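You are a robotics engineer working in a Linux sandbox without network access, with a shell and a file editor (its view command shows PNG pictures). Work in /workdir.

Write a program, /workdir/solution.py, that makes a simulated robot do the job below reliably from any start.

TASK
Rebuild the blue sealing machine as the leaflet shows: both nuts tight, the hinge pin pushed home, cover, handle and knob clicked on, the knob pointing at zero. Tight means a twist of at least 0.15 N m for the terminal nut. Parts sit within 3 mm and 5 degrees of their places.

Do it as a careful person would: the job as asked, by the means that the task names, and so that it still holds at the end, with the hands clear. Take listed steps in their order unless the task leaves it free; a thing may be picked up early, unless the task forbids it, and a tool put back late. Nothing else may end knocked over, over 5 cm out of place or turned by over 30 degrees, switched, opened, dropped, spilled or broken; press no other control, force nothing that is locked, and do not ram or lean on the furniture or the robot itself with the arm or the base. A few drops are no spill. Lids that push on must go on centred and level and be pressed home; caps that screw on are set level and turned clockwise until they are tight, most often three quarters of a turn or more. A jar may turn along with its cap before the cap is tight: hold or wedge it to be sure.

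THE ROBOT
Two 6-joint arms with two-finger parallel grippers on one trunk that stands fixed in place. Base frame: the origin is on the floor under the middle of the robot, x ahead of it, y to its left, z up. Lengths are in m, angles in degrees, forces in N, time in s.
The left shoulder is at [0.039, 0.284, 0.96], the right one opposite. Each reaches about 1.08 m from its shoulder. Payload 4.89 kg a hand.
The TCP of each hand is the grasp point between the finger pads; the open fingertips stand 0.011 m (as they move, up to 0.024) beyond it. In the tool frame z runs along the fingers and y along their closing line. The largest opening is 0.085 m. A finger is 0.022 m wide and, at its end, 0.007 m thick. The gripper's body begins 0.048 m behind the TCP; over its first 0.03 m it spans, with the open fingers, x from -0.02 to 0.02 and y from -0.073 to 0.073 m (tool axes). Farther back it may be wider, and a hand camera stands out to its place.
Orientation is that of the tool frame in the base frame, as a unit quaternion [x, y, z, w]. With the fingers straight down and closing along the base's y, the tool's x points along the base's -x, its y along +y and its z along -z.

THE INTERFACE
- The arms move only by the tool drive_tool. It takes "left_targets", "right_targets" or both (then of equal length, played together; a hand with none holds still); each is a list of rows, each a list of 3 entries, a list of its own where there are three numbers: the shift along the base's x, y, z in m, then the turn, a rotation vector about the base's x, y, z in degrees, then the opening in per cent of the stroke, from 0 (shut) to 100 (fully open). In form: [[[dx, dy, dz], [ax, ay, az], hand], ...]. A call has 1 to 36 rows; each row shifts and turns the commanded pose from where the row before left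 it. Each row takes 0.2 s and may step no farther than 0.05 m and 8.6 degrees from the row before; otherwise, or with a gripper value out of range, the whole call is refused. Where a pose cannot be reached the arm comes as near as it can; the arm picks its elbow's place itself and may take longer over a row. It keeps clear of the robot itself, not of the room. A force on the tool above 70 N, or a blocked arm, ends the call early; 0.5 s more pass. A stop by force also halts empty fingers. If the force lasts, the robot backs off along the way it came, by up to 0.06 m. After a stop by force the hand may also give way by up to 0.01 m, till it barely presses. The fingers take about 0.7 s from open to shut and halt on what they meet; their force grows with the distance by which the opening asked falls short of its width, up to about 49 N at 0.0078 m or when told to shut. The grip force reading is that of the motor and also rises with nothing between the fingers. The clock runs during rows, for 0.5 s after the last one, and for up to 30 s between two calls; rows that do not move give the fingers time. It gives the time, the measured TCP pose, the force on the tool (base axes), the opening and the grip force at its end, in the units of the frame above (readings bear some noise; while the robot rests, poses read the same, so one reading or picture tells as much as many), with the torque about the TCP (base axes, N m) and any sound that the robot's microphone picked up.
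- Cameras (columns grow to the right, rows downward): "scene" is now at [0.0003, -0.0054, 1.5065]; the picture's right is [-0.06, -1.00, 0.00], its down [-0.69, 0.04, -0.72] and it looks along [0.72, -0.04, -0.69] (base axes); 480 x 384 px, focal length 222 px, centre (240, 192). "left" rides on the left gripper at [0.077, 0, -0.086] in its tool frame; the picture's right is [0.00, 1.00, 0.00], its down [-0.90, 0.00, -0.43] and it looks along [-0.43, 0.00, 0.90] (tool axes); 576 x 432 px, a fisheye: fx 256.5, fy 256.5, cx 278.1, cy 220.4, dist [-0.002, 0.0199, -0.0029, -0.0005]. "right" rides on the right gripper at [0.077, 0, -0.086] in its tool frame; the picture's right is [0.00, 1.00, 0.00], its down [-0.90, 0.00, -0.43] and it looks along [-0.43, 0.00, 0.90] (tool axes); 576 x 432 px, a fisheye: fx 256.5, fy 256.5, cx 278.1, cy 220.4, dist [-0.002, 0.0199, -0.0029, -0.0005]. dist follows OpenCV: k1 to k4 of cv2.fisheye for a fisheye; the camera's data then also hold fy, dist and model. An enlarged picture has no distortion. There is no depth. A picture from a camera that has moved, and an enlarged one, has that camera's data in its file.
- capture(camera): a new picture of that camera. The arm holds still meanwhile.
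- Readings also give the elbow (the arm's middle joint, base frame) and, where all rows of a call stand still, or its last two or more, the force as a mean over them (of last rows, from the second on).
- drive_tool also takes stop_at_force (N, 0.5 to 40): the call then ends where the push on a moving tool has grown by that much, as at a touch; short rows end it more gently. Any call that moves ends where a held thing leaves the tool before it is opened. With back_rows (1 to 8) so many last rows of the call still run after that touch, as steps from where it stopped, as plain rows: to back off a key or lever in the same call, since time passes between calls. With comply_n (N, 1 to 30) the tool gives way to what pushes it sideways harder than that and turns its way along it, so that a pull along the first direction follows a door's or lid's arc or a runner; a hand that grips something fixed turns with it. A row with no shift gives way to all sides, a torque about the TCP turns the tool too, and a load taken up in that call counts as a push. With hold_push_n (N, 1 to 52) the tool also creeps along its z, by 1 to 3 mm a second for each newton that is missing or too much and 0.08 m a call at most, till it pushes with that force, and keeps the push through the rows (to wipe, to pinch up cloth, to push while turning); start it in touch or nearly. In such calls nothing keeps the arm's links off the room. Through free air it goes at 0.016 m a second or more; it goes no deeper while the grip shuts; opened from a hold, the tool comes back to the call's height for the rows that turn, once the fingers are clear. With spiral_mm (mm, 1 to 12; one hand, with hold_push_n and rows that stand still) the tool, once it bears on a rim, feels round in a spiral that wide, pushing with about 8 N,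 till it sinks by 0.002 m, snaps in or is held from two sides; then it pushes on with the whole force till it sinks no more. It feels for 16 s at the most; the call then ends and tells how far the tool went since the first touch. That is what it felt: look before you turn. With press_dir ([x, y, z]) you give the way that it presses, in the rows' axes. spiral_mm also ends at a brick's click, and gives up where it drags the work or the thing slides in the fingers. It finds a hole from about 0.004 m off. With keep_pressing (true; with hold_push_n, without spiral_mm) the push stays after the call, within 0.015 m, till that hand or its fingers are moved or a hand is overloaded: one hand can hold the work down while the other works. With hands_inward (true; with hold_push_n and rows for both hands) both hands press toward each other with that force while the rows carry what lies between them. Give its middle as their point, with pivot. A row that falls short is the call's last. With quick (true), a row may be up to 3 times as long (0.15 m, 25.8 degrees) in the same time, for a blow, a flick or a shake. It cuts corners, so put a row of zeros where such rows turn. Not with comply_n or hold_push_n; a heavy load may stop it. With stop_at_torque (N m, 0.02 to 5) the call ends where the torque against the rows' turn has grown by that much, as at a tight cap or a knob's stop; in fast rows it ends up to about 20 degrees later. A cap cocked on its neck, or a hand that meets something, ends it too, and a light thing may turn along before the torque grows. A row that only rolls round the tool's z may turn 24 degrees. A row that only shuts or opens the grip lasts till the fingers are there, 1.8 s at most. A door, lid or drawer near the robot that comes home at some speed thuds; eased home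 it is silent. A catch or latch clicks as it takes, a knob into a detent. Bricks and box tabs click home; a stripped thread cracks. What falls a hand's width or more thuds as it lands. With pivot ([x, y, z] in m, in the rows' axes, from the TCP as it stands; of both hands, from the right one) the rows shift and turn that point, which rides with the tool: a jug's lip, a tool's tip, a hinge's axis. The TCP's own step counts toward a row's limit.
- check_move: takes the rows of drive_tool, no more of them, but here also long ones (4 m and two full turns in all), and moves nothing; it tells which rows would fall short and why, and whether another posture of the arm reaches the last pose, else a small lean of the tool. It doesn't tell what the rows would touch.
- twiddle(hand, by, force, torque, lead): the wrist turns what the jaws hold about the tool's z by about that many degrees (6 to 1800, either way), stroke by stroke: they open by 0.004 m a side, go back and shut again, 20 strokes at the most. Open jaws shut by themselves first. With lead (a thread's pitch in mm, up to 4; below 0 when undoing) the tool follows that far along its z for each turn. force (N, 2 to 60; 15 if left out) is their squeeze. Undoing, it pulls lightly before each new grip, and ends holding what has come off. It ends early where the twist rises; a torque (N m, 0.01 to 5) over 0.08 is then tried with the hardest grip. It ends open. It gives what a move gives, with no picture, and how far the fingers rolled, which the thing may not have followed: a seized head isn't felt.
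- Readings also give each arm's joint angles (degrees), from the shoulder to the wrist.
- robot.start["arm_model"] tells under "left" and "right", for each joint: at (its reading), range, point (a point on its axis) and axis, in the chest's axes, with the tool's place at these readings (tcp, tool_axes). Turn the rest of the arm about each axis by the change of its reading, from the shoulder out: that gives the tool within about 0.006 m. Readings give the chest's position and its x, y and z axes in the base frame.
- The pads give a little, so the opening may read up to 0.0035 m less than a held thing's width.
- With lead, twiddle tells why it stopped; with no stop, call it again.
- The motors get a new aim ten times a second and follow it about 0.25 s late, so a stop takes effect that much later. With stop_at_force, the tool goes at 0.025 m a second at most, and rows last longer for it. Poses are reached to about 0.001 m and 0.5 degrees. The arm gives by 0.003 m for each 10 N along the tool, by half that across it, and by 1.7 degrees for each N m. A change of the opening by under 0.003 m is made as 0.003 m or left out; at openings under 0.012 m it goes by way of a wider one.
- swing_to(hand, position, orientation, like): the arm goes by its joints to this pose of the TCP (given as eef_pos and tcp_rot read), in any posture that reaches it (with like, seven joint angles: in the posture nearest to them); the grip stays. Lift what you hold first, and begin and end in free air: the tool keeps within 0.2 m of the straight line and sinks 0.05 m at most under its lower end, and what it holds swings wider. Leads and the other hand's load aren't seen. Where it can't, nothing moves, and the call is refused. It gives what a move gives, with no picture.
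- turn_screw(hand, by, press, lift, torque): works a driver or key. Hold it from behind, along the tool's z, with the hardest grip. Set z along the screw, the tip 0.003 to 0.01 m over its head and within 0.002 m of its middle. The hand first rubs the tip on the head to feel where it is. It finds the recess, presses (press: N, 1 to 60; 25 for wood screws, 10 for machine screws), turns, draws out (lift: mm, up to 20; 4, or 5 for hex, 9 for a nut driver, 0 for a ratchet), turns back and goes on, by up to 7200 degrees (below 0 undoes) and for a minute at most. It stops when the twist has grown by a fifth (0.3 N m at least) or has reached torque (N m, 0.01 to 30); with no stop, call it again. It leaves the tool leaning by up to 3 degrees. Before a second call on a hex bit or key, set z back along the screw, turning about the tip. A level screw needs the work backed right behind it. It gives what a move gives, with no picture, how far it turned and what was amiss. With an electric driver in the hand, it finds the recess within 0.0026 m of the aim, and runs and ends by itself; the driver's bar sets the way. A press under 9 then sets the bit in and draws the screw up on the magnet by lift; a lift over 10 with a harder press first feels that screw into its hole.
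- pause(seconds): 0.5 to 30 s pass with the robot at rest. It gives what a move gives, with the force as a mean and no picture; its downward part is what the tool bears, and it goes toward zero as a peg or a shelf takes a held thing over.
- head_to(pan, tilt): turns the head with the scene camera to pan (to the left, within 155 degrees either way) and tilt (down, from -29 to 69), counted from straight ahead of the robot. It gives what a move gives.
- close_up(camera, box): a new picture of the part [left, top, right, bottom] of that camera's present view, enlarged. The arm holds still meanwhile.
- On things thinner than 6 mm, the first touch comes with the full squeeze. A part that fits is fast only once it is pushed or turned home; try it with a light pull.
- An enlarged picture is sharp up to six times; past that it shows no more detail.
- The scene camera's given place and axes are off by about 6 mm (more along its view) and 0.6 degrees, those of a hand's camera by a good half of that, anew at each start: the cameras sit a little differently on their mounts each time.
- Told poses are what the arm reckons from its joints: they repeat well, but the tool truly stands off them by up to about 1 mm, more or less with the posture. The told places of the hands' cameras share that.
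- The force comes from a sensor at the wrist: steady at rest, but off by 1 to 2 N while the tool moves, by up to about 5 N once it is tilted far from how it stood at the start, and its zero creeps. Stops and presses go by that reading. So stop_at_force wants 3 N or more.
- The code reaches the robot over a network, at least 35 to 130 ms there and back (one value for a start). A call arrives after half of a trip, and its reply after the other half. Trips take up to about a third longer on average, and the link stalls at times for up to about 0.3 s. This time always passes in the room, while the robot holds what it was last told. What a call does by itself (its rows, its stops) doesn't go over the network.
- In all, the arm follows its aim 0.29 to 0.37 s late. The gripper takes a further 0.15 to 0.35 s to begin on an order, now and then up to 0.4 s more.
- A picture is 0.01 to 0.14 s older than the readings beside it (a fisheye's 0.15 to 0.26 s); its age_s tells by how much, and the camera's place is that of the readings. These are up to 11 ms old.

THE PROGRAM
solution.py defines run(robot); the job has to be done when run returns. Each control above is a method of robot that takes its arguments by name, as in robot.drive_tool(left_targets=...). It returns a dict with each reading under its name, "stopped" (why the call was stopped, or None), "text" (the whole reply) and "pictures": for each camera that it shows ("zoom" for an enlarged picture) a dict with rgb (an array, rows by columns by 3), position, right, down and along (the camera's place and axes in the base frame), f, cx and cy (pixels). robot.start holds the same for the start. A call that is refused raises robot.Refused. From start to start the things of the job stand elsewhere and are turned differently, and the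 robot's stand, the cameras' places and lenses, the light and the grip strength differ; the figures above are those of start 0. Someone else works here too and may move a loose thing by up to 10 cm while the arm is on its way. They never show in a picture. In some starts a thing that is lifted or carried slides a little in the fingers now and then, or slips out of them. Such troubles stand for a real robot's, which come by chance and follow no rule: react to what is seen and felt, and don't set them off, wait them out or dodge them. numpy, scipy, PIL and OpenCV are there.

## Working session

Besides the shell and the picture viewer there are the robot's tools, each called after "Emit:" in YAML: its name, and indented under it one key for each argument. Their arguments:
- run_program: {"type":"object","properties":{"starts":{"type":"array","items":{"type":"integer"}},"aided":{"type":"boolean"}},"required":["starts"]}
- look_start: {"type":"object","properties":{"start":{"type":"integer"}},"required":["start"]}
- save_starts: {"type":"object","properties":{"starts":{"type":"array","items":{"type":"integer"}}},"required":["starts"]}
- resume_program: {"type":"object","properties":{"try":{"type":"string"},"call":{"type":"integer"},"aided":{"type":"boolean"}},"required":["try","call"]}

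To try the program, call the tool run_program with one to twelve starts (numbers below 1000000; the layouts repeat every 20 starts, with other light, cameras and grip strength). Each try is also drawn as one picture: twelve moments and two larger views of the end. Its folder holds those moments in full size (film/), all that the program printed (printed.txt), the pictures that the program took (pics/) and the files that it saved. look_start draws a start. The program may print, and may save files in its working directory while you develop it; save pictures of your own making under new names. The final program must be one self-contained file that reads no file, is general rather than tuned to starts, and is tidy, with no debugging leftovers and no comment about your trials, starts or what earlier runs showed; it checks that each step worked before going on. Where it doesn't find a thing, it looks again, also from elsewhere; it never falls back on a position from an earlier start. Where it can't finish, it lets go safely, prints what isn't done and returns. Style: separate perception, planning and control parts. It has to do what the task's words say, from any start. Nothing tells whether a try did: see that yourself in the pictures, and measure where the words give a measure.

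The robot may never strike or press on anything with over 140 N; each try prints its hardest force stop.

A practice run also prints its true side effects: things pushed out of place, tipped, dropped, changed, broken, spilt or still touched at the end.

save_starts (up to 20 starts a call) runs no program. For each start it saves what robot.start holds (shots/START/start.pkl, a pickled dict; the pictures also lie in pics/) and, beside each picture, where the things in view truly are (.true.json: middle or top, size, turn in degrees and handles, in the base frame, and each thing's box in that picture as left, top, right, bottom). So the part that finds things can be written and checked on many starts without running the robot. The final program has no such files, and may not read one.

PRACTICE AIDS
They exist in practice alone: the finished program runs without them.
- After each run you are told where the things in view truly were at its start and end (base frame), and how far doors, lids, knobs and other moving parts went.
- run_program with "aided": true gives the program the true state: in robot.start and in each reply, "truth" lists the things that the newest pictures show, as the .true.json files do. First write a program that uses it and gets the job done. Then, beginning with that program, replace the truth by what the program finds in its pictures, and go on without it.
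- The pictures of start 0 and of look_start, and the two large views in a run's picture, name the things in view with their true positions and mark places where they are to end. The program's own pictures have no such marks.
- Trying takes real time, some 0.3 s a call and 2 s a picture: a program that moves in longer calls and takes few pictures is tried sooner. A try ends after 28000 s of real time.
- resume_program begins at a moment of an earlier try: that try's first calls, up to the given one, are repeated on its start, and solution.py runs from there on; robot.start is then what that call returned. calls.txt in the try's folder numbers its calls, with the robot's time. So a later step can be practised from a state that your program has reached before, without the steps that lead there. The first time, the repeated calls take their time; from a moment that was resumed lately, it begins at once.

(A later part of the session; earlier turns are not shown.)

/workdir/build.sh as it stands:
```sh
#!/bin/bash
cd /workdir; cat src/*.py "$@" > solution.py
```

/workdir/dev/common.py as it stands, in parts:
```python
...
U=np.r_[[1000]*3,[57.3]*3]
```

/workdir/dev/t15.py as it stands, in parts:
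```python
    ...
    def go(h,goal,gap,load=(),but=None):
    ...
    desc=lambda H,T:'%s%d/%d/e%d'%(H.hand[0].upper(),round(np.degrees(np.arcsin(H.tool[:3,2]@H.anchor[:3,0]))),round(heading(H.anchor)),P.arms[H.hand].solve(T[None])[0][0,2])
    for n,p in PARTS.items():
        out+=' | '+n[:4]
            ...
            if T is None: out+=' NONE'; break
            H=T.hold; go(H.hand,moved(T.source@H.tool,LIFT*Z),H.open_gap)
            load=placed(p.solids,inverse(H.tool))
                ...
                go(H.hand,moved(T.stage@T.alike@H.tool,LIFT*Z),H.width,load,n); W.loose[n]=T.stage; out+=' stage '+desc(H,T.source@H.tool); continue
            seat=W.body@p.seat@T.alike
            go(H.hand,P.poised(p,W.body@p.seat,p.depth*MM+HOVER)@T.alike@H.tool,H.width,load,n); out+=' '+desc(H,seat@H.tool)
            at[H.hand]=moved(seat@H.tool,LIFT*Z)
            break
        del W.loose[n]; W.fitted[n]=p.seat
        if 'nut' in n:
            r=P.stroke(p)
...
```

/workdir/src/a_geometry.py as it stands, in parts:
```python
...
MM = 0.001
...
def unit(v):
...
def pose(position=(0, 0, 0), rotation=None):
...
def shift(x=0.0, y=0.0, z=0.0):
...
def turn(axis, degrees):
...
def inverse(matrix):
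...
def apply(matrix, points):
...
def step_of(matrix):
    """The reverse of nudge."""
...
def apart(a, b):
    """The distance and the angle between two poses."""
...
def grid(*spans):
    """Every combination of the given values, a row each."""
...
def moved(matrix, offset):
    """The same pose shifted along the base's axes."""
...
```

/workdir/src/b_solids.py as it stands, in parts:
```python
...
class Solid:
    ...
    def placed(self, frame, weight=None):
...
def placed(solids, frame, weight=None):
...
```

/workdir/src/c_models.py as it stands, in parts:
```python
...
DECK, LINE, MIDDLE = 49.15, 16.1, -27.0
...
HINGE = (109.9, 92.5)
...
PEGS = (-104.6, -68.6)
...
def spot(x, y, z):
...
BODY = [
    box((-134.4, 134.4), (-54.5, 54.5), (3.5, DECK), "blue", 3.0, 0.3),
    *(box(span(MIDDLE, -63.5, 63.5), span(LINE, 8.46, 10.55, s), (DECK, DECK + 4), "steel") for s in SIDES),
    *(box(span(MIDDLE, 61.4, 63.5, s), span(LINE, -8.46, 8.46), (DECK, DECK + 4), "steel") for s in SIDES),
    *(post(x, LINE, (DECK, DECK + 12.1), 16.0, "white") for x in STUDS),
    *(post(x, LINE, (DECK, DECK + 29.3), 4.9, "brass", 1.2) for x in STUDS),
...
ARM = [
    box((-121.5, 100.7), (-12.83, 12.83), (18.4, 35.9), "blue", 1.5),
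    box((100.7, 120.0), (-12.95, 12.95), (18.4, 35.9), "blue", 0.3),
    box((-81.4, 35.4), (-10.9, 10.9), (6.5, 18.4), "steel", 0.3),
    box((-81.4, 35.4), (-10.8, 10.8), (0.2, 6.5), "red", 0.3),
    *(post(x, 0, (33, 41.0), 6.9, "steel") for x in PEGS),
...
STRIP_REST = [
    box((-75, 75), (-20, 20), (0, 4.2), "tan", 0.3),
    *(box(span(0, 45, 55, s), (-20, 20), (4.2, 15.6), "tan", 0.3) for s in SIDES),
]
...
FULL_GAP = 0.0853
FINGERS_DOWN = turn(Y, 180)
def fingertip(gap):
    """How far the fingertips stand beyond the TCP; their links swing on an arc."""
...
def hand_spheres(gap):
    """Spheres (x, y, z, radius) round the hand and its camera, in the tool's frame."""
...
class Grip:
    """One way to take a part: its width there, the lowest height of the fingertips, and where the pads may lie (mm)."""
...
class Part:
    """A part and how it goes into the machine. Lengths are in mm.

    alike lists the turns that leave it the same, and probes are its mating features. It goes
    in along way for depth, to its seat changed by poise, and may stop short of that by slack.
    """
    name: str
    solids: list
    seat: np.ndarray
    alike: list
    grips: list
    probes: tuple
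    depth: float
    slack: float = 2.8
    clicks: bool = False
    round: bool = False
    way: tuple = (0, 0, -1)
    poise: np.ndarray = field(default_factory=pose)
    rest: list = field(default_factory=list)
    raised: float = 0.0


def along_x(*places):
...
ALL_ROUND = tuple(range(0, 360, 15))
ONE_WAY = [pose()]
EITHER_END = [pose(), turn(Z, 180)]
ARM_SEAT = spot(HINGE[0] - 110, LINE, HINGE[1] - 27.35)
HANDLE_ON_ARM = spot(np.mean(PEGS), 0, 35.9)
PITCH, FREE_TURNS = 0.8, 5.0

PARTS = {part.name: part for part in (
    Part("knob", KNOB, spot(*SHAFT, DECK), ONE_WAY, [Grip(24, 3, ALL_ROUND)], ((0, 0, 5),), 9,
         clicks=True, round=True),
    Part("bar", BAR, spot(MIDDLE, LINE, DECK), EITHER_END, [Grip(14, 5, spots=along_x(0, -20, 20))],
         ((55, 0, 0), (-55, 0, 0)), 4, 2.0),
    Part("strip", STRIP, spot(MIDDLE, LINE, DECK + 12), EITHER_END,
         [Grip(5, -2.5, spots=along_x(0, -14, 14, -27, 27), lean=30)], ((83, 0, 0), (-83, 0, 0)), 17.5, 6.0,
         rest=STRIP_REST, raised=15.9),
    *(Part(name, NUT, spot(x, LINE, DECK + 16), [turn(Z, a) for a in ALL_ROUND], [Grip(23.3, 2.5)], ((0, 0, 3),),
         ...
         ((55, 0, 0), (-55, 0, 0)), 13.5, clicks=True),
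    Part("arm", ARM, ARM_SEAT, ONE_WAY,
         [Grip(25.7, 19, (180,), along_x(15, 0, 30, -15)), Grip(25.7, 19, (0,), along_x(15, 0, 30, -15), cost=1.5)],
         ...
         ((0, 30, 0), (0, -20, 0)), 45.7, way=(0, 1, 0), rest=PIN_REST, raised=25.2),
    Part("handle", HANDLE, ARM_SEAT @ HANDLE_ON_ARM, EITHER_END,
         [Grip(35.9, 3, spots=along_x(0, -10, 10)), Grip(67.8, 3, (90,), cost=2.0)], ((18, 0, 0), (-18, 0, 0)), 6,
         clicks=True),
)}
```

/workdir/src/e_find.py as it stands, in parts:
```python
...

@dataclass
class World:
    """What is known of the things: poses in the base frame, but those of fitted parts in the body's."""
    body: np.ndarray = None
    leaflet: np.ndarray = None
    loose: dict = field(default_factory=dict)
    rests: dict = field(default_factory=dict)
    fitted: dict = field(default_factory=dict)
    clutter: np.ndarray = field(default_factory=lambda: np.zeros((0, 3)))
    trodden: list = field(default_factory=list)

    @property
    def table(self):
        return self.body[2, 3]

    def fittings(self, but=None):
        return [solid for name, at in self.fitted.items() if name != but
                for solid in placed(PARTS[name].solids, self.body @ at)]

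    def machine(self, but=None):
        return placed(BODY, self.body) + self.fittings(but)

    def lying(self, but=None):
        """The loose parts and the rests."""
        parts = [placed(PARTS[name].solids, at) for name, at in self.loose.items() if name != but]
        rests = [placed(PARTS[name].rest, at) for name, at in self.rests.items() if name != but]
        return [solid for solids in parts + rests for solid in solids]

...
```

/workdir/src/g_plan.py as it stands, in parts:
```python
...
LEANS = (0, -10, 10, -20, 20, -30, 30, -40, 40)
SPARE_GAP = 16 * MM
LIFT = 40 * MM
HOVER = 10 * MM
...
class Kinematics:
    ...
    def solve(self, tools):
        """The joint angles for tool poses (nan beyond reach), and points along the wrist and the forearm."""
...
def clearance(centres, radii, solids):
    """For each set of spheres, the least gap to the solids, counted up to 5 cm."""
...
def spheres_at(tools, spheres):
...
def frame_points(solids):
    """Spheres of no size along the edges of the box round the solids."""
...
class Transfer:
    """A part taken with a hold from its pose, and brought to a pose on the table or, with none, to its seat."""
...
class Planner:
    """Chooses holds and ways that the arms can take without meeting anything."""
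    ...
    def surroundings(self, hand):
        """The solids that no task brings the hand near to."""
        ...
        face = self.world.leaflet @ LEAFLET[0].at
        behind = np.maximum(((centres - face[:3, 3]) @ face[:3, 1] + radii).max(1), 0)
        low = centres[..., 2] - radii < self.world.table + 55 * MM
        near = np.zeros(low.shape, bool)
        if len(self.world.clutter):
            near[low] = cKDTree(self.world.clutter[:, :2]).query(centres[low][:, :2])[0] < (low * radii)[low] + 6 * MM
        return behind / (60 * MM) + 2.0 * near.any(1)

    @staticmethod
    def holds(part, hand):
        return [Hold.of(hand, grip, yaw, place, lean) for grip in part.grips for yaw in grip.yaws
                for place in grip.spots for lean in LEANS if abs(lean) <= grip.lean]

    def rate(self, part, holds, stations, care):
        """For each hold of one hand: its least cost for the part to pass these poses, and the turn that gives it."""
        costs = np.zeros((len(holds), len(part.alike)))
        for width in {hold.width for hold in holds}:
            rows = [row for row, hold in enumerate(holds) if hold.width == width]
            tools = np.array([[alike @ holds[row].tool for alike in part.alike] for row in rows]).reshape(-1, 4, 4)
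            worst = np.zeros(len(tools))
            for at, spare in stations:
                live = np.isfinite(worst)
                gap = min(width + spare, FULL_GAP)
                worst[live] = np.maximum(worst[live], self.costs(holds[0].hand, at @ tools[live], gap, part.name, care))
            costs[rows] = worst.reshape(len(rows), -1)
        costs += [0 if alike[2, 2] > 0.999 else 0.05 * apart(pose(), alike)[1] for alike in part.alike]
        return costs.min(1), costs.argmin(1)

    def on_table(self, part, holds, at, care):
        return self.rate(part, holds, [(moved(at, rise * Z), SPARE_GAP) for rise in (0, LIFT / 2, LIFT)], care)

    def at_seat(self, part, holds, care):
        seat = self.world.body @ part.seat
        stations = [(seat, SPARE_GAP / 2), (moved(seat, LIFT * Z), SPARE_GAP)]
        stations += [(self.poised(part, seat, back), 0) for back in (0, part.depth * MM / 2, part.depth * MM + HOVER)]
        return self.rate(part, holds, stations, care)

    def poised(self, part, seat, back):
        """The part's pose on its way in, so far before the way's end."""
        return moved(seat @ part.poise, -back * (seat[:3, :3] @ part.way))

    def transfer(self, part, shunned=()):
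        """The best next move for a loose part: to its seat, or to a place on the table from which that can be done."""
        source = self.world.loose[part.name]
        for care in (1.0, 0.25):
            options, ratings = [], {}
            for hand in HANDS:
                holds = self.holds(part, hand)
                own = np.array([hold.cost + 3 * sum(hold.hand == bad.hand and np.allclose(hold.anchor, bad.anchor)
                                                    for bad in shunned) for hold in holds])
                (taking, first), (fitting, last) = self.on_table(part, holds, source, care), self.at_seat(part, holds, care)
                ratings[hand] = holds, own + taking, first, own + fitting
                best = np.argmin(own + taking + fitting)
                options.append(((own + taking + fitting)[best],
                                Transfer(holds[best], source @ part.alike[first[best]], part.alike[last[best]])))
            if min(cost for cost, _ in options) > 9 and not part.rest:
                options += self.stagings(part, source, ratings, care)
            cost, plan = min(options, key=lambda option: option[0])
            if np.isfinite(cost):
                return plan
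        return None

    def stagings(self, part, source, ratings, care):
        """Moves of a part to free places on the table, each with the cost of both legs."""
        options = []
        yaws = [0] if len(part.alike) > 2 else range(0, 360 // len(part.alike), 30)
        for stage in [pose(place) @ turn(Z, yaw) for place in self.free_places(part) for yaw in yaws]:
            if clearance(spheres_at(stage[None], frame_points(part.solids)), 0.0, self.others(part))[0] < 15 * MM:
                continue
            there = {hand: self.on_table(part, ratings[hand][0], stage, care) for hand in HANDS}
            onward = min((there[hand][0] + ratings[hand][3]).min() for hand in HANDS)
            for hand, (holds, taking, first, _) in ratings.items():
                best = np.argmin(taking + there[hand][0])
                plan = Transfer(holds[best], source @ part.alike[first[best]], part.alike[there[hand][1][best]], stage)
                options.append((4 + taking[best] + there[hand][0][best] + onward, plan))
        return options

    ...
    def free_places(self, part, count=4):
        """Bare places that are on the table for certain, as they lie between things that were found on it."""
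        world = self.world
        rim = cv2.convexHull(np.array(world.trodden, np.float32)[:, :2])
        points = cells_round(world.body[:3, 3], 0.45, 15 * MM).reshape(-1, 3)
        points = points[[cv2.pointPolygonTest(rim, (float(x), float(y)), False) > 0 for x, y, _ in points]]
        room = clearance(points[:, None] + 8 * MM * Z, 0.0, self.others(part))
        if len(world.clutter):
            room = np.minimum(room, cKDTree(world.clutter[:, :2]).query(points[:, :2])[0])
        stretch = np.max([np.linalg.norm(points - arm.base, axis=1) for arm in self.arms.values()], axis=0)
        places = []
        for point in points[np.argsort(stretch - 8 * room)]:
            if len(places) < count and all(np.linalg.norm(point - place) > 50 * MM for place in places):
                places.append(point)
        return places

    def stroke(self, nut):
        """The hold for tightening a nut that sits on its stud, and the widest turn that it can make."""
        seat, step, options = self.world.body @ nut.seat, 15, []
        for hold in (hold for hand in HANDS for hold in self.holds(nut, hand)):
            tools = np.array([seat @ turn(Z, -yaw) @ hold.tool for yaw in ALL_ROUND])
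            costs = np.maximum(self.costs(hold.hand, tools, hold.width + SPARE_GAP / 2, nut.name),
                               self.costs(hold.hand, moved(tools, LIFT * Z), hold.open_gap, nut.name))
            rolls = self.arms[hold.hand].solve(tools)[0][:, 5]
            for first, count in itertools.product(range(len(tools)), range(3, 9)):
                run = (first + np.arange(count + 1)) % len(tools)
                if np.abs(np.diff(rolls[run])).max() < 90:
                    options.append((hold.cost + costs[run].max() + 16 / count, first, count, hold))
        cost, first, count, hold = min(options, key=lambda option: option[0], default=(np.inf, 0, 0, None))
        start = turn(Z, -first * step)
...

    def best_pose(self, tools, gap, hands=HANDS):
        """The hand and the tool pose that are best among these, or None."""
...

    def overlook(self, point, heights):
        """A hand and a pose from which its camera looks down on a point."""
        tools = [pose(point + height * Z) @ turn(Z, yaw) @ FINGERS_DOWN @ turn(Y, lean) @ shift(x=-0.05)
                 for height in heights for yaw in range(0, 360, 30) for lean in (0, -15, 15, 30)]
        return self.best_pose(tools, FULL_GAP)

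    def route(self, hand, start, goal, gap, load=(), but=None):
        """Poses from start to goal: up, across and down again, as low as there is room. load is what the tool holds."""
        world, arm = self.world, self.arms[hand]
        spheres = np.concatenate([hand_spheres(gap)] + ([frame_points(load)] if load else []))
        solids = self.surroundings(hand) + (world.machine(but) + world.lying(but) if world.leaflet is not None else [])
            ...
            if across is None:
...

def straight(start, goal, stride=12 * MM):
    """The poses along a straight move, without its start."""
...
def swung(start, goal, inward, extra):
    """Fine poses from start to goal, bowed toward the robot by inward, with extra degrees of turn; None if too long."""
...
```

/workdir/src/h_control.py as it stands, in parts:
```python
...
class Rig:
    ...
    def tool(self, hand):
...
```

```bash
cd /workdir && python3 - <<'E'
s=open('src/g_plan.py').read()
s=s.replace('''        stations = [(seat, SPARE_GAP / 2), (moved(seat, LIFT * Z), SPARE_GAP)]
        stations += [(self.poised(part, seat, back), 0) for back in (0, part.depth * MM / 2, part.depth * MM + HOVER)]
''','''        stations = [(self.poised(part, seat, 0), SPARE_GAP / 2), (moved(seat, LIFT * Z), SPARE_GAP)]
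        stations += [(self.poised(part, seat, back), 0) for back in (part.depth * MM / 2, part.depth * MM + HOVER)]
''').replace("np.array(world.trodden, np.float32)[:, :2]","np.array(world.trodden)[:, :2].astype(np.float32)")
open('src/g_plan.py','w').write(s)
s=open('src/c_models.py').read()
s=s.replace('''((83, 0, 0), (-83, 0, 0)), 17.5, 6.0,
         rest=STRIP_REST''','''((83, 0, 0), (-83, 0, 0)), 14.8, 3.3,
         poise=spot(0, 0, 2.7), rest=STRIP_REST''')
open('src/c_models.py','w').write(s)
E
(OMP_NUM_THREADS=1 timeout 550 python3 dev/t15.py 0 1 2 3 4 5 6 7 8 9 > /tmp/a.txt 2>&1 & OMP_NUM_THREADS=1 timeout 550 python3 dev/t15.py 10 11 12 13 14 15 16 17 18 19 > /tmp/b.txt 2>&1; wait); cat /tmp/a.txt /tmp/b.txt
```

```text
0: | knob R0/45/e61 | bar R0/0/e48 | stri R0/0/e48 | firs L0/0/e58 s120 L0/-150/e58 | seco L10/0/e42 s120 R0/-120/e57 | cove L0/0/e44 | arm R0/180/e52 | pin R0/90/e69 | hand L0/0/e53 t7
1: | knob R0/0/e63 | bar R0/0/e51 | stri R0/0/e51 | firs L0/0/e48 s120 L0/-135/e48 | seco L20/0/e52 s120 R0/-105/e62 | cove R0/0/e51 | arm R0/180/e56 | pin R0/90/e74 | hand L20/0/e55 t7
2: | knob R0/0/e68 | bar R0/0/e57 | stri R0/0/e57 | firs L10/0/e53 s120 R0/-105/e44 | seco R10/0/e61 s120 R0/-120/e65 | cove R10/0/e63 | arm R0/180/e61 | pin R0/90/e76 | hand L20/0/e51 t7
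3: | knob R0/60/e64 | bar R0/0/e52 | stri R0/0/e52 | firs L0/0/e50 s120 L0/-150/e50 | seco R0/0/e61 s120 R0/-120/e61 | cove L10/0/e45 | arm R0/180/e56 | pin R0/90/e72 | hand L10/0/e52 t7
4: | knob R0/0/e73 | bar R0/0/e63 | stri R0/0/e63 | firs L0/0/e48 s120 R0/-105/e51 | seco R10/0/e67 s120 R0/-120/e72 | cove L10/0/e42 | arm R0/180/e67 | pin R0/90/e82 | hand NONE t11
5: | knob R0/165/e41 | bar R0/0/e54 | stri R0/0/e54 | firs L10/0/e47 s120 R0/0/e66 | seco L10/0/e52 s120 L0/0/e55 | cove L0/0/e45 | arm R-10/180/e54 | pin R-20/90/e55 | hand L10/90/e47 t8
6: | knob R10/135/e97 | bar L0/0/e73 | stri L0/0/e73 | firs L0/0/e90 s120 L0/0/e90 | seco R0/0/e77 s120 R0/-165/e77 | cove L0/0/e73 | arm R0/180/e79 | pin R0/90/e78 | hand L10/90/e86 t7
7: | knob stage R30/-150/e35 L0/0/e82 | bar L0/0/e72 | stri L0/0/e72 | firs L0/0/e78 s120 L0/-135/e78 | seco L0/0/e62 s120 L0/-150/e62 | cove L0/0/e72 | arm L0/180/e66 | pin L0/90/e61 | hand L10/0/e78 t15
8: | knob R10/15/e81 | bar L10/0/e77 | stri L0/0/e66 | firs L0/0/e85 s120 L0/0/e85 | seco R0/0/e54 s120 R0/-165/e54 | cove L0/0/e66 | arm R0/180/e58 | pin R0/90/e55 | hand L0/0/e78 t7
9: | knob R20/-165/e48 | bar R0/0/e51 | stri R0/0/e51 | firs L0/0/e71 s120 L0/0/e71 | seco R10/0/e54 s120 R10/135/e48 | cove R0/0/e51 | arm R0/180/e45 | pin R20/90/e68 | hand L10/0/e75 t7
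10: | knob R10/180/e61 | bar R0/0/e52 | stri R0/0/e52 | firs L0/0/e61 s120 L0/0/e61 | seco R10/0/e52 s120 R10/135/e48 | cove R0/0/e52 | arm R0/180/e46 | pin R20/90/e69 | hand L30/90/e63 t8
11: | knob R10/90/e52 | bar stage L20/0/e50 R-20/0/e42 | stri R20/0/e42 | firs L20/0/e44 s90 L20/120/e33 | seco R20/0/e55 s120 R10/-180/e47 | cove R-30/0/e51 | arm R10/180/e40 | pin R0/90/e57 | hand L20/90/e38 t9
12: | knob R0/0/e66 | bar R0/0/e77 | stri R0/0/e76 | firs R10/0/e84 s120 R0/0/e82 | seco L10/0/e54 s120 R0/0/e68 | cove R0/0/e77 | arm R0/180/e72 | pin R-10/90/e64 | hand L30/0/e39 t8
13: | knob R20/30/e43 | bar R20/0/e41 | stri R20/0/e41 | firs L10/0/e39 s105 L20/120/e41 | seco R10/0/e52 s120 R10/165/e49 | cove L30/0/e30 | arm R10/180/e39 | pin R0/90/e55 | hand L30/90/e57 t10
14: | knob R0/0/e87 | bar L0/0/e80 | stri L0/0/e80 | firs L0/0/e96 s120 L0/0/e96 | seco L0/0/e59 s120 L0/0/e59 | cove L0/0/e80 | arm R0/180/e73 | pin R0/90/e71 | hand L0/0/e90 t7
15: | knob R10/90/e51 | bar L10/0/e35 | stri L20/0/e41 | firs L10/0/e52 s120 L10/135/e47 | seco L20/0/e49 s120 R10/-180/e46 | cove L10/0/e35 | arm R10/180/e38 | pin R0/90/e56 | hand L10/0/e40 t8
16: | knob R20/150/e55 | bar L10/0/e38 | stri L10/0/e38 | firs L10/0/e54 s120 L10/135/e50 | seco L20/0/e51 s120 R20/-180/e41 | cove L10/0/e38 | arm R20/180/e33 | pin R0/90/e45 | hand L30/90/e73 t8
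17: | knob R10/120/e41 | bar L10/0/e55 | stri L0/0/e45 | firs L20/0/e66 s120 L0/-150/e57 | seco L10/0/e45 s120 L20/120/e42 | cove L0/0/e45 | arm L-30/180/e61 | pin R10/90/e53 | hand L0/0/e52 t11
18: | knob R0/0/e61 | bar L0/0/e48 | stri R0/0/e49 | firs L0/0/e61 s120 L0/-150/e61 | seco L10/0/e46 s120 R0/-120/e57 | cove L0/0/e48 | arm R0/180/e52 | pin R0/90/e69 | hand L0/0/e56 t7
19: | knob R0/90/e47 | bar R10/0/e42 | stri R10/0/e42 | firs L10/0/e43 s120 L20/135/e41 | seco L20/0/e36 s120 R0/-105/e48 | cove R-30/0/e57 | arm R10/180/e49 | pin R0/90/e64 | hand L20/90/e52 t8
```

```bash
cd /workdir && cat > /tmp/q.py <<'E'
exec(open('/workdir/dev/common.py').read())
Ws=pickle.load(open('/workdir/dev/worlds.pkl','rb'))
for s in range(20):
    W=World(**Ws[s][0]); print(s,W.loose['handle'][:2,3],step_of(inverse(W.leaflet)@W.loose['handle'])[[0,1,5]]*U[[0,1,5]],'knob',apply(inverse(W.leaflet),W.loose['knob'][:3,3])[:2]*1000)
d,S=Ws[4]; W=World(**d); P=Planner(S,W); p=PARTS['handle']
for n in list(W.loose)[:-1]: del W.loose[n]; W.fitted[n]=PARTS[n].seat
for H in P.holds(p,'left'):
  if abs(H.anchor[0,3])>1e-6: continue
  for al in p.alike:
    T=(W.loose['handle']@al@H.tool)[None]; a,l=P.arms['left'].solve(T); sp=hand_spheres(H.open_gap); c=spheres_at(T,sp)
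    if np.isfinite(a).all(): print(H.width,round(np.degrees(np.arcsin(H.tool[:3,2]@H.anchor[:3,0]))),a[0].round(),[round(1000*clearance(c,sp[:,3],[x])[0]) for x in P.surroundings('left')],[round(1000*clearance(l,.06,[x])[0]) for x in P.surroundings('left')])
E
python3 /tmp/q.py
```

```text
0 [0.886 0.225] [-280.554  -26.147  168.921] knob [264.21   20.024]
1 [0.983 0.229] [-311.259  123.772  -95.788] knob [257.344 -33.06 ]
2 [0.969 0.226] [-330.      98.5    -56.004] knob [338.  -80.5]
3 [0.859 0.259] [-309.874   13.661   33.116] knob [ 304.415 -103.084]
4 [0.955 0.151] [-257.17    87.141   -8.921] knob [318.693 -21.3  ]
5 [0.947 0.246] [-327.073  -82.916    6.03 ] knob [307.702  41.239]
6 [0.56  0.242] [-270.16    59.093  130.01 ] knob [259.05  -25.537]
7 [0.866 0.442] [-276.639   24.227 -142.991] knob [276.045 150.201]
8 [0.608 0.259] [-308.119   38.99   104.008] knob [ 282.552 -121.998]
9 [0.73  0.278] [-275.095   46.784 -136.01 ] knob [276.18  -72.029]
10 [0.751 0.304] [-279.921  112.106  157.548] knob [ 272.334 -111.641]
11 [0.952 0.131] [-207.589  -13.266    0.182] knob [ 352.322 -128.743]
12 [0.767 0.208] [-292.737 -116.541 -152.948] knob [331.667 -35.733]
13 [1.016 0.24 ] [-303.314   63.648  -36.161] knob [303.967 -27.316]
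14 [0.528 0.26 ] [-318.607   43.006  137.01 ] knob [ 314.724 -200.751]
15 [0.894 0.237] [-257.683  -42.624  177.156] knob [267.762 -17.958]
16 [1.009 0.336] [-263.894   46.817  -57.519] knob [301.12   47.599]
17 [0.819 0.38 ] [-305.351 -103.951   75.734] knob [365.207 -27.469]
18 [0.834 0.28 ] [-263.805  -25.532  -70.893] knob [ 332.015 -122.156]
19 [0.885 0.201] [-258.413  -82.461    7.049] knob [291.79  -30.919]
0.0678 10 [  8.  73.  34. 117.  89.  -6.] [50, -14, 44, 50] [50, 48, 50, 50]
0.0678 -10 [  8.  73.  34. 117.  89. 174.] [50, -14, 12, 26] [50, 48, 50, 50]
0.0678 20 [  8.  68.  49. 137.  88.  -6.] [50, -23, 50, 50] [50, 50, 50, 50]
0.0678 -20 [  8.  68.  49. 137.  88. 174.] [50, -23, 26, 47] [50, 50, 50, 50]
0.0678 30 [  8.  66.  59. 155.  87.  -6.] [50, -15, 50, 50] [50, 50, 50, 50]
0.0678 -30 [  8.  66.  59. 155.  87. 174.] [50, -15, 45, 50] [50, 50, 50, 50]
0.0678 40 [  7.  66.  65. 171.  86.  -5.] [50, -8, 50, 50] [50, 50, 50, 50]
0.0678 -40 [  7.  66.  65. 171.  86. 175.] [50, -8, 50, 50] [50, 50, 50, 50]
```

```bash
cd /workdir && for f in e11 e12 e13 e14 e10; do echo "## $f"; cat dev/$f.py; done; ls runs | tail -12; tail -25 runs/025_start0/printed.txt | cut -c1-220
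```

```text
## e11
def run(robot):
    rig,eyes=boot(robot); log=[]
    h='left'; rig.line(h,shift(0.45,0.45,1.0)@FINGERS_DOWN)
    rig.line('right',shift(0.45,0.25,1.0)@turn(X,70)@turn(Z,0)@FINGERS_DOWN) if 0 else None
    for g in (.005,.015,.025,.036,.05,.0853):
        rig.set_gap(h,g); rig.rest(); T=rig.tool(h)
        v=eyes.close(h,apply(T,grid((-.04,.03),(-g/2-.03,g/2+.03),(-.06,.03))))
        log.append(dict(pic=rig.reading['pictures']['zoom'],cor=eyes.corrections[h],T=T,gap=rig.gap(h)))
    # the left gripper seen by the right camera
    rig.set_gap(h,0.03)
    rig.line('right',shift(0.42,-0.12,1.05)@turn(X,55)@turn(Z,-90)@FINGERS_DOWN)
    for yaw in (0,90):
        rig.line(h,shift(0.42,0.22,0.92)@down(yaw)); rig.rest(); eyes.wide('right')
        log.append(dict(pic=rig.reading['pictures']['right'],cor=eyes.corrections['right'],T=rig.tool(h),gap=rig.gap(h),joints=rig.reading['left_joint angles']))
    pickle.dump(log,open('log.pkl','wb'))
## e12
def run(robot):
    rig,eyes,W=restore(robot,'b'); h='left'; REF[:]=W['ref']; rig.openings[h]=0
    def nutyaw(): return [(t['yaw'],t['centre'][2]) for t in rig.call('capture',camera=h)['truth'] if 'nut' in t['name'] and t['centre'][2]>.78]
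    print(nutyaw())
    for k in range(14):
        rig.play(h,[rig.tool(h)@turn(Z,3.0)]); TRACE(rig,h)
        if k%4==3: print(nutyaw())
        if rig.reading[h+'_torque'][2]>.35: break
    print(nutyaw())
## e13
def run(robot):
    rig,eyes,W=restore(robot,'c'); h='right'; B=W['body']
    W['on']=placed(KNOB,W['S'])+placed(COVER,B@PARTS['cover'].seats[0])+placed(STRIP,B@PARTS['strip'].seats[0])+placed(ARM,B@ARM_SEAT)
    part=PARTS['pin']; W['pin'][2,3]=0.7545
    inhand=fetch(rig,eyes,W,h,'pin',part,90,-7.5,16,spot=(0,-26))
    G=hover(rig,eyes,W,h,'pin',part,inhand,part.seats[0],0.0457,[(0,30,0),(0,-20,0)],way=Y)
    way=W['body'][:3,1]
    rig.press(h,way,24,0.055)
    release(rig,h,16); check(rig,eyes,W,h,'pin',PIN)
    keep(rig,eyes,W,'d'); print('kept')
    over(rig,h,shift(0.45,-0.40,1.0)@FINGERS_DOWN)
    h='left'; part=PARTS['handle']; B=W['body']
    inhand=fetch(rig,eyes,W,h,'handle',part,0,3,35.6)
    G=hover(rig,eyes,W,h,'handle',part,inhand,part.seats[0]@turn(Z,180),0.0065,[(25,0,5),(-25,0,5)])
    rig.press(h,-Z,25,0.014)
    release(rig,h,35.6); check(rig,eyes,W,h,'handle',HANDLE)
## e14
def run(robot):
    rig,eyes,W=restore(robot,'d'); h='right'; B=W['body']
    W['on']=placed(KNOB,W['S'])+placed(COVER,B@PARTS['cover'].seats[0])+placed(STRIP,B@PARTS['strip'].seats[0])+placed(ARM,B@ARM_SEAT)
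    rig.set_gap(h,.070)
    G=lambda z:B@shift(.110,.0068,z*MM+fingertip(.058))@down(0)
    over(rig,h,G(125),0.89); rig.rest()
    on=lambda B: placed(placed(KNOB,seat(*SHAFT,DECK))+placed(COVER,PARTS['cover'].seats[0])+placed(STRIP,PARTS['strip'].seats[0])+placed(ARM,ARM_SEAT)+placed(PIN,PARTS['pin'].seats[0]),B)
    vs=shots(rig,eyes,h,[apply(B,np.array([.11,.01,.09])+grid(*[(-.04,.04)]*3))],True)
    B=fitv(vs,BODY,B,spread(4,(.15,.15,2)),'b',on(B),((6,6,2),(0,0,1.5)))
    P=fitv(vs,PIN,B@PARTS['pin'].seats[0],spread((.5,3,.5),.5),'p',placed(BODY,B),((0,5,0),))
    REF[:]=[B,inverse(G(0))@B]
    rig.line(h,G(110)); rig.line(h,G(96.3),stop_at_force=4); rig.tare(h); TRACE(rig,h)
    for g in (.062,.058,.055,.052,.048):
        rig.set_gap(h,g); TRACE(rig,h); print(rig.gap(h),rig.reading[h+'_grasp_force'])
    rig.set_gap(h,.070); rig.line(h,G(125)); rig.rest()
    vs=shots(rig,eyes,h,[apply(B,np.array([.11,.01,.09])+grid(*[(-.04,.04)]*3))],True)
    B=W['body']=fitv(vs,BODY,B,spread(4,(.15,.15,2)),'b2',on(B),((3,3,2),(0,0,1)))
    P=fitv(vs,PIN,B@PARTS['pin'].seats[0],spread((.5,3,.5),.5),'p2',placed(BODY,B),((0,5,0),))
    over(rig,h,shift(0.45,-0.40,1.0)@FINGERS_DOWN)
    h='left'; part=PARTS['handle']; W['on']=on(B)
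    over(rig,h,shift(0.87,0.22,0.9)@down(77)); rig.line(h,shift(0.87,0.22,0.8)@down(77))
    t=[t for t in rig.call('capture',camera=h)['truth'] if 'handle' in t['name']][0]; print(t)
    W['handle']=shift(t['centre'][0],t['centre'][1],.73)@turn(Z,t['yaw'])
    inhand=fetch(rig,eyes,W,h,'handle',part,0,3,35.6)
    G=hover(rig,eyes,W,h,'handle',part,inhand,part.seats[0]@turn(Z,180),0.0065,[(25,0,5),(-25,0,5)])
    A=fitv([View(l['pic'],l['cor'],eyes.own_blinds(h)) for l in LOG[-3:]],ARM,W['body']@ARM_SEAT,spread(1,(.3,.3,1)),'a',placed(HANDLE,LOG[-1]['T']@W['inhand']),((2,2,0),(0,0,1)))
    REF[0]=A@seat(np.mean(PEGS),0,35.6)@turn(Z,180)
    rig.align(h,REF[0]@shift(0,0,.009)@inverse(REF[1]),-Z,apply(REF[1],[(.018,0,0),(-.018,0,0)]))
    rig.press(h,-Z,25,0.014)
    release(rig,h,35.6); check(rig,eyes,W,h,'handle',HANDLE)
## e10
def run(robot):
    rig=Rig(robot); rng=np.random.default_rng(1)
    rig.line('right',shift(0.45,-0.40,1.1)@FINGERS_DOWN)
    h='left'; G=shift(0.80,0.0,0.93)@down(90); rig.line(h,G); rig.rest(1)
    C=np.zeros(6); log=[]
    def err(): return np.r_[(rig.tool(h)[:3,3]-G[:3,3])*1000,Rotation.from_matrix(rig.tool(h)[:3,:3]@G[:3,:3].T).as_rotvec(degrees=True)]
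    def rows(tag,*steps,**kw):
        steps=[np.r_[s,np.zeros(6-len(s))] for s in steps]
        rig.call('drive_tool',left_targets=[[list(s[:3]*MM),list(s[3:]),100] for s in steps],**kw); C[:]+=np.sum(steps,0)
        log.append((tag,C.copy(),err(),np.array(steps)))
    rows('0',[0,0,0])
    for k in range(14): rows('x',[.3,0,0])
    for k in range(14): rows('x',[-.3,0,0])
    for k in range(10): rows('rz',[0,0,0,0,0,.15])
    for k in range(10): rows('rz',[0,0,0,0,0,-.15])
    for k in range(5): rows('loop',[0,0,20],[0,0,-20])
    for k in range(5): rows('loop0',[0,0,20],[0,0,-20],[0,0,0],[0,0,0])
    for k in range(5): rows('looprot',[0,0,0,0,0,5],[0,0,0,0,0,-5])
    for k in range(6): rows('x+rot',[.3,0,0,0,0,3],[0,0,0,0,0,-3])
    for k in range(6): rows('x+tilt',[-.3,0,0,2,0,0],[0,0,0,-2,0,0])
    for k in range(6): rows('rz+z',[0,0,5,0,0,.15],[0,0,-5])
    pickle.dump(log,open('log.pkl','wb'))
014_start0
015_start0
016_start0
017_start0
018_start1
019_start0
020_start0
021_start0
022_start0
023_start0
024_start0
025_start0
     0.4 0.5 95.7 0.2 -0.2 -0.0 F 2 -1 2 M -0.15 0.21 -0.14
0.0568 23.3
     0.7 -0.4 95.5 0.2 -0.3 -0.3 F 0 -3 -2 M 0.10 -0.02 -0.19
0.0568 48.1
b2 d [ 0.51 -0.95  0.12 -0.06  0.01 -0.52] sup 0.76 n 203
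p2 d [-0.14  0.34 -0.48  0.28  0.   -0.1 ] sup 0.51 n 92
{'name': 'arm handle', 'centre': [0.925, 0.266, 0.737], 'size': [0.068, 0.036, 0.015], 'yaw': 76.0, 'tilt': 0, 'foot_top_z': [0.73, 0.745]}
== fetch handle cam side [-0.24 -0.97 -0.  ]
handle_0 d [-3.24 -3.   -1.25  0.01  0.01 -0.42] sup 0.10 n 183
shut t=403 p=[-0.11 -0.51 39.85] F=[-1.6  0.  10.1] M=[ 0.09 -0.08  0.01] gap=0.0 gf=39 stop= 
handle_2 d [ 0.62  0.05 -0.03  0.    0.87  0.05] sup 0.09 n 270
handle_3 d [-2.36  1.1   1.1   0.01  0.01  0.02] sup 0.99 n 37
      align 1 [0.02 0.05 0.3 ]
     -0.0 0.0 9.8 0.1 -0.1 -0.1 F 0 -0 -0 M -0.03 -0.10 0.00
a d [ 0.   -0.52  1.13  0.03  0.03  0.22] sup 0.96 n 52
      align 0 [ 0.04  0.18 -0.2 ]
     0.3 0.1 6.6 0.2 -0.1 -0.3 F -0 0 0 M -0.10 -0.16 0.00
     0.4 0.1 4.7 0.2 -0.1 -0.3 F -0 0 0 M -0.09 -0.16 0.00
     0.4 0.1 2.8 -0.0 -0.1 -0.3 F -0 0 0 M -0.12 -0.14 0.01
     0.3 -0.2 0.5 -0.0 -0.1 -0.3 F -0 1 1 M -0.16 -0.13 0.00
     0.1 -0.1 -1.4 0.2 -0.1 -0.3 F 0 -0 0 M -0.04 -0.11 0.01
     0.3 -0.0 -3.4 0.2 -0.1 -0.3 F -0 0 0 M -0.08 -0.15 0.01
     0.4 -0.0 -5.6 0.2 -0.1 -0.3 F 0 0 1 M -0.05 -0.10 0.01
handle_5 d [-0.17 -0.01  0.06  0.    0.    0.01] sup 0.99 n 38
handle_4 d [-0.21 -2.52  1.9   0.09 -1.35  0.57] sup 0.13 n 200
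```

```bash
cd /workdir
python3 - <<'E'
s=open('src/g_plan.py').read()
old=s[s.index("@dataclass\nclass Hold:"):s.index("    @property\n    def open_gap")]
new='''@dataclass
class Hold:
    """A hand on a part, with poses in the part's frame.

    anchor stands upright between the pads. tool is the tool's pose once the part lies against
    both pads, and pick its pose while they close, which may be tilted to gain reach.
    """
    hand: str
    width: float
    anchor: np.ndarray
    tool: np.ndarray
    pick: np.ndarray
    cost: float

    @classmethod
    def of(cls, hand, grip, yaw, place, lean, tilt=0):
        corner, dip = 5.3, np.abs(np.sin(np.radians((lean, tilt)))) * (5.7, grip.width / 2 + 10)
        anchor = spot(*place, grip.floor + corner + dip.sum()) @ turn(Z, yaw)
        fingers = FINGERS_DOWN @ turn(Y, lean) @ shift(z=corner * MM - fingertip(grip.width * MM))
        cost = grip.cost + (lean / 20) ** 2 + abs(tilt) / 3 + np.linalg.norm(np.subtract(place, grip.spots[0])) / 30
        return cls(hand, grip.width * MM, anchor, anchor @ fingers, anchor @ turn(X, tilt) @ fingers, cost)

    def turned(self, yaw):
        by = turn(Z, yaw)
        return replace(self, anchor=by @ self.anchor, tool=by @ self.tool, pick=by @ self.pick)

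'''
s=s.replace(old,new)
old=s[s.index("    @staticmethod\n    def holds"):s.index("    def stagings")]
new='''    @staticmethod
    def holds(grips, hand, tilts=(0,)):
        return [Hold.of(hand, grip, yaw, place, lean, tilt) for grip in grips for yaw in grip.yaws
                for place in grip.spots for lean in LEANS if abs(lean) <= grip.lean for tilt in tilts]

    def rate(self, part, holds, stations, care, picking=False):
        """For each hold of one hand: its least cost for the part to pass these poses, and the turn that gives it."""
        costs = np.zeros((len(holds), len(part.alike)))
        for width in {hold.width for hold in holds}:
            rows = [row for row, hold in enumerate(holds) if hold.width == width]
            tools = np.array([alike @ (holds[row].pick if picking else holds[row].tool)
                              for row in rows for alike in part.alike])
            worst = np.zeros(len(tools))
            for at, spare in stations:
                live = np.isfinite(worst)
                gap = min(width + spare, FULL_GAP)
                worst[live] = np.maximum(worst[live], self.costs(holds[0].hand, at @ tools[live], gap, part.name, care))
            costs[rows] = worst.reshape(len(rows), -1)
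        costs += [0 if alike[2, 2] > 0.999 else 0.05 * apart(pose(), alike)[1] for alike in part.alike]
        return costs.min(1), costs.argmin(1)

    def on_table(self, part, holds, at, care, picking=True):
        stations = [(moved(at, rise * Z), SPARE_GAP) for rise in (0, LIFT / 2, LIFT)]
        return self.rate(part, holds, stations, care, picking)

    def at_seat(self, part, holds, care):
        stations = [(self.poised(part, 0), SPARE_GAP / 2), (moved(self.world.seat(part), LIFT * Z), SPARE_GAP)]
        stations += [(self.poised(part, back), 0) for back in (part.depth * MM / 2, part.depth * MM + HOVER)]
        return self.rate(part, holds, stations, care)

    def way(self, part):
        return self.world.seat(part)[:3, :3] @ part.way

    def poised(self, part, back):
        """The part's pose on its way in, so far before the way's end."""
        return moved(self.world.seat(part) @ part.poise, -back * self.way(part))

    def transfer(self, part, shunned=()):
        """The best next move for a loose part: to its seat, or to a place on the table from which that can be done."""
        source = self.world.loose[part.name]
        for care, tilts in ((1.0, (0,)), (0.7, (0,) if part.round else (0, -7, 7)), (0.25, (0, -7, 7, -13, 13))):
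            options, ratings = [], {}
            for hand in HANDS:
                holds = self.holds(part.grips, hand, tilts)
                own = np.array([hold.cost + 3 * sum(hold.hand == bad.hand and np.allclose(hold.anchor, bad.anchor)
                                                    for bad in shunned) for hold in holds])
                (taking, first), (fitting, last) = self.on_table(part, holds, source, care), self.at_seat(part, holds, care)
                ratings[hand] = holds, own + taking, first, own + fitting
                best = np.argmin(own + taking + fitting)
                options.append(((own + taking + fitting)[best],
                                Transfer(holds[best], source @ part.alike[first[best]], part.alike[last[best]])))
            in_reach = any(np.isfinite(rating[1]).any() for rating in ratings.values())
            if in_reach and min(cost for cost, _ in options) > 9 and not part.rest:
                options += self.stagings(part, source, ratings, care)
            cost, plan = min(options, key=lambda option: option[0])
            if np.isfinite(cost):
                return plan
        return None

'''
s=s.replace(old,new)
s=s.replace("there = {hand: self.on_table(part, ratings[hand][0], stage, care) for hand in HANDS}","there = {hand: self.on_table(part, ratings[hand][0], stage, care, picking=False) for hand in HANDS}")
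old=s[s.index("    def stroke(self, nut):"):s.index("    def best_pose")]
new='''    def stroke(self, part):
        """The hold for turning a round part on its seat, and the widest clockwise turn that it can make; or None."""
        seat, step, options = self.world.seat(part), ALL_ROUND[1], []
        for hold in (hold for hand in HANDS for hold in self.holds([replace(part.grips[0], yaws=(0,))], hand)):
            tools = np.array([seat @ turn(Z, -yaw) @ hold.tool for yaw in ALL_ROUND])
            costs = np.maximum(self.costs(hold.hand, tools, hold.width + SPARE_GAP / 2, part.name),
                               self.costs(hold.hand, moved(tools, LIFT * Z), hold.open_gap, part.name))
            rolls = self.arms[hold.hand].solve(tools)[0][:, 5]
            for first, count in itertools.product(range(len(tools)), range(3, 9)):
                run = (first + np.arange(count + 1)) % len(tools)
                if np.abs(np.diff(rolls[run])).max() < 90:
                    options.append((hold.cost + costs[run].max() + 16 / count, first, count, hold))
        cost, first, count, hold = min(options, key=lambda option: option[0], default=(np.inf, 0, 0, None))
        return (hold.turned(-first * step), count * step) if cost < np.inf else None

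    def hold_on_seat(self, part, grip):
        """The best hold of a given kind on a part that is in the machine, or None."""
        seat, options = self.world.seat(part), []
        for hand in HANDS:
            holds = self.holds([grip], hand)
            tools = np.array([seat @ hold.tool for hold in holds])
            costs = np.max([self.costs(hand, moved(tools, rise * Z), holds[0].open_gap, part.name)
                            for rise in (0, LIFT)], axis=0)
            options += [(cost + hold.cost, hold) for cost, hold in zip(costs, holds) if cost < np.inf]
        return min(options, key=lambda option: option[0], default=(0, None))[1]

'''
s=s.replace(old,new)
old=s[s.index("    def best_pose"):s.index("    def route")]
new='''    def overlook(self, point, heights):
        """A hand and a pose from which its camera looks down on a point, or None."""
        choices = grid(heights, range(0, 360, 30), (0, -15, 15, 30))
        tools = np.array([pose(point + height * Z) @ turn(Z, yaw) @ FINGERS_DOWN @ turn(Y, lean) @ shift(x=-0.05)
                          for height, yaw, lean in choices])
        costs = np.array([self.costs(hand, tools, FULL_GAP, care=2.0) + (choices[:, 2] / 20) ** 2 for hand in HANDS])
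        hand, tool = np.unravel_index(costs.argmin(), costs.shape)
        return (HANDS[hand], tools[tool]) if np.isfinite(costs.min()) else None

'''
s=s.replace(old,new)
open('src/g_plan.py','w').write(s)

s=open('src/c_models.py').read()
s=s.replace('''    alike lists the turns that leave it the same, and probes are its mating features. It goes
    in along way for depth, to its seat changed by poise, and may stop short of that by slack.
''','''    Its seat is given on the body, or on the part that carries it. alike lists the turns that
    leave it the same, and probes are its mating features. It goes in along way for depth, to
    its seat changed by poise, and may stop short of that by slack.
''').replace("    raised: float = 0.0\n","    raised: float = 0.0\n    carrier: str = None\n")
s=s.replace('''HANDLE_ON_ARM = spot(np.mean(PEGS), 0, 35.9)\n''','').replace('ARM_SEAT = spot(HINGE[0] - 110, LINE, HINGE[1] - 27.35)\n','')
s=s.replace('Part("arm", ARM, ARM_SEAT, ONE_WAY,','Part("arm", ARM, spot(HINGE[0] - 110, LINE, HINGE[1] - 27.35), ONE_WAY,').replace("ARM_SEAT @ HANDLE_ON_ARM","spot(np.mean(PEGS), 0, 35.9)").replace("((18, 0, 0), (-18, 0, 0)), 6,\n         clicks=True)","((18, 0, 0), (-18, 0, 0)),\n         5.3, clicks=True, carrier=\"arm\")")
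open('src/c_models.py','w').write(s)

s=open('src/e_find.py').read()
old=s[s.index("    def fittings(self"):s.index("    def lying(self")]
new='''    def seat(self, part):
        return self.body @ self.fitted.get(part.carrier, pose()) @ part.seat

    def assembly(self, but=None):
        """The body with the fitted parts, in its own frame. Only the body's edges count in a fit."""
        return BODY + [solid for name, at in self.fitted.items() if name != but
                       for solid in placed(PARTS[name].solids, at, 0.0)]

    def machine(self, but=None):
        return placed(self.assembly(but), self.body)

'''
s=s.replace(old,new)
open('src/e_find.py','w').write(s)
s=open('dev/t15.py').read()
s=s.replace("P.poised(p,W.body@p.seat,","P.poised(p,").replace("seat=W.body@p.seat@T.alike","seat=W.seat(p)@T.alike").replace("moved(T.source@H.tool,LIFT*Z),H.open_gap","moved(T.source@H.pick,LIFT*Z),H.open_gap").replace("W.fitted[n]=p.seat","W.fitted[n]=inverse(W.body)@W.seat(p)")
s=s.replace("        if 'nut' in n:","""        if n=='pin':
            H=P.hold_on_seat(p,Grip(66,3.8,(0,180),((0,-7.5),))); out+=' pinch '+(desc(H,W.seat(p)@H.tool) if H else 'NONE')
        if p.clicks:
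            H=P.hold_on_seat(p,Grip(0,16.5,ALL_ROUND[::3])); out+=' th '+(desc(H,W.seat(p)@H.tool) if H else 'NONE')
        if 'nut' in n:""")
s=s.replace("    for n,p in PARTS.items():","    o=P.overlook(apply(W.body,[0,0,DECK*MM]),(.14,.18)); out+=' look '+(o[0] if o else 'NONE'); go(*o,FULL_GAP)\n    for n,p in PARTS.items():")
open('dev/t15.py','w').write(s)
E
(OMP_NUM_THREADS=1 timeout 550 python3 dev/t15.py 4 5 7 > /tmp/a.txt 2>&1 & OMP_NUM_THREADS=1 timeout 550 python3 dev/t15.py 11 13 16 12 > /tmp/b.txt 2>&1; wait); cat /tmp/a.txt /tmp/b.txt
```

```text
4: look right | knob R0/0/e73 th R0/0/e73 | bar R0/0/e63 | stri R0/0/e63 | firs L0/0/e48 s120 R0/-105/e51 | seco R10/0/e67 s120 R0/-120/e72 | cove L10/0/e42 th R0/0/e63 | arm R0/180/e67 | pin R0/90/e82 pinch R0/0/e78 | hand NOROUTE L10/0/e51 th R0/135/e52 t9
5: look left | knob R0/165/e41 th R10/-90/e54 | bar R0/0/e54 | stri R0/0/e54 | firs L10/0/e47 s120 R0/0/e66 | seco L10/0/e52 s120 L0/0/e55 | cove L0/0/e45 th R0/0/e54 | arm R-10/180/e54 | pin R-20/90/e55 pinch L0/0/e55 | hand L10/90/e47 th R0/0/e60 t9
7: look left | knob stage R30/-150/e35 L0/0/e82 th L0/0/e81 | bar L0/0/e72 | stri L0/0/e72 | firs L0/0/e78 s120 L0/-135/e78 | seco L0/0/e62 s120 L0/-150/e62 | cove L0/0/e72 th L0/0/e71 | arm L0/180/e66 | pin L0/90/e61 pinch L0/0/e57 | hand L10/0/e78 th L0/0/e74 t15
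11: look right | knob R10/90/e52 th R10/90/e51 | bar stage L20/0/e50 R-20/0/e42 | stri R20/0/e42 | firs L20/0/e44 s90 L20/120/e33 | seco R20/0/e55 s120 R10/-180/e47 | cove R-30/0/e51 th R10/135/e41 | arm R10/180/e40 | pin R0/90/e57 pinch R0/0/e51 | hand L20/90/e38 th R20/135/e42 t10
13: look right | knob R20/30/e43 th R10/90/e56 | bar R20/0/e41 | stri R20/0/e41 | firs L10/0/e39 s105 L20/120/e41 | seco R10/0/e52 s120 R10/165/e49 | cove L30/0/e30 th R10/135/e43 | arm R10/180/e39 | pin R0/90/e55 pinch R0/0/e49 | hand L30/90/e57 th L20/45/e47 t10
16: look left | knob R20/150/e55 th L0/0/e48 | bar L10/0/e38 | stri L10/0/e38 | firs L10/0/e54 s120 L10/135/e50 | seco L20/0/e51 s120 R20/-180/e41 | cove L10/0/e38 th L10/45/e48 | arm R20/180/e33 | pin R0/90/e45 pinch R-10/0/e45 | hand L30/90/e73 th L10/90/e52 t8
12: look right | knob R0/0/e66 th R0/0/e66 | bar R0/0/e77 | stri R0/0/e76 | firs R10/0/e84 s120 R0/0/e82 | seco L10/0/e54 s120 R0/0/e68 | cove R0/0/e77 th R0/0/e76 | arm R0/180/e72 | pin R-10/90/e64 pinch R0/0/e57 | hand L30/0/e39 th R0/0/e78 t9
```

```bash
cd /workdir && python3 - <<'E'
s=open('src/g_plan.py').read()
old=s[s.index("    def route"):s.index("def straight")]
new='''    def raised(self, hand, at, height):
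        """A pose lifted to a height, and drawn toward the shoulder as far as the arm needs."""
        arm, top = self.arms[hand], moved(at, max(height - at[2, 3], 0) * Z)
        tools = np.array([moved(top, back * unit((arm.base - at[:3, 3]) * (X + Y))) for back in np.arange(0, 0.12, 0.01)])
        return tools[np.argmax(arm.solve(tools)[0][:, 2] > 14)]

    def route(self, hand, start, goal, gap, load=(), but=None):
        """Poses from start to goal: up, across and down again, as low as there is room. load is what the tool holds."""
        world, arm, bare = self.world, self.arms[hand], hand_spheres(gap)
        spheres = np.concatenate([bare] + ([frame_points(load)] if load else []))
        solids = self.surroundings(hand) + ([] if world.body is None else world.machine(but) + world.lying(but))
        floor = 0.0 if world.body is None else world.table
        for margin, height, inward, extra in itertools.product(
                (15 * MM, 5 * MM), np.arange(0.05, 0.4, 0.025), (0, 0.1, 0.2), (0, -360, 360)):
            first, last = (self.raised(hand, at, floor + height) for at in (start, goal))
            across = swung(first, last, inward, extra)
            if across is None:
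                continue
            tools = np.array([start] + straight(start, first) + across + straight(last, goal))
            angles, links = arm.solve(tools)
            room = np.minimum(angles - arm.limits[:, 0], arm.limits[:, 1] - angles)[1:]
            if not (room.min() > 1 and angles[1:, 2].min() > 6 and np.abs(np.diff(angles[1:], axis=0)).max() < 40):
                continue
            centres = spheres_at(np.array([first] + across), spheres)
            if (min(clearance(centres, spheres[:, 3], solids).min(), clearance(links, 0.06, solids).min()) < margin
                    or (centres[..., 2] - spheres[:, 3]).min() < floor + 2 * margin):
                continue
            gaps = clearance(spheres_at(tools, bare), bare[:, 3], solids)
            if gaps.min() > min(gaps[0], gaps[-1], 5 * MM) - MM:
                return straight(start, first, 30 * MM) + [first] + across[2::3] + [last] + straight(last, goal, 30 * MM)
        return None


'''
s=s.replace(old,new)
open('src/g_plan.py','w').write(s)
E
(OMP_NUM_THREADS=1 timeout 550 python3 dev/t15.py 0 1 2 3 4 5 6 7 8 9 > /tmp/a.txt 2>&1 & OMP_NUM_THREADS=1 timeout 550 python3 dev/t15.py 10 11 12 13 14 15 16 17 18 19 > /tmp/b.txt 2>&1; wait); cat /tmp/a.txt /tmp/b.txt | grep -c " t[0-9]";  cat /tmp/a.txt /tmp/b.txt | grep  "NO\|Err"
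```

```text
20
```

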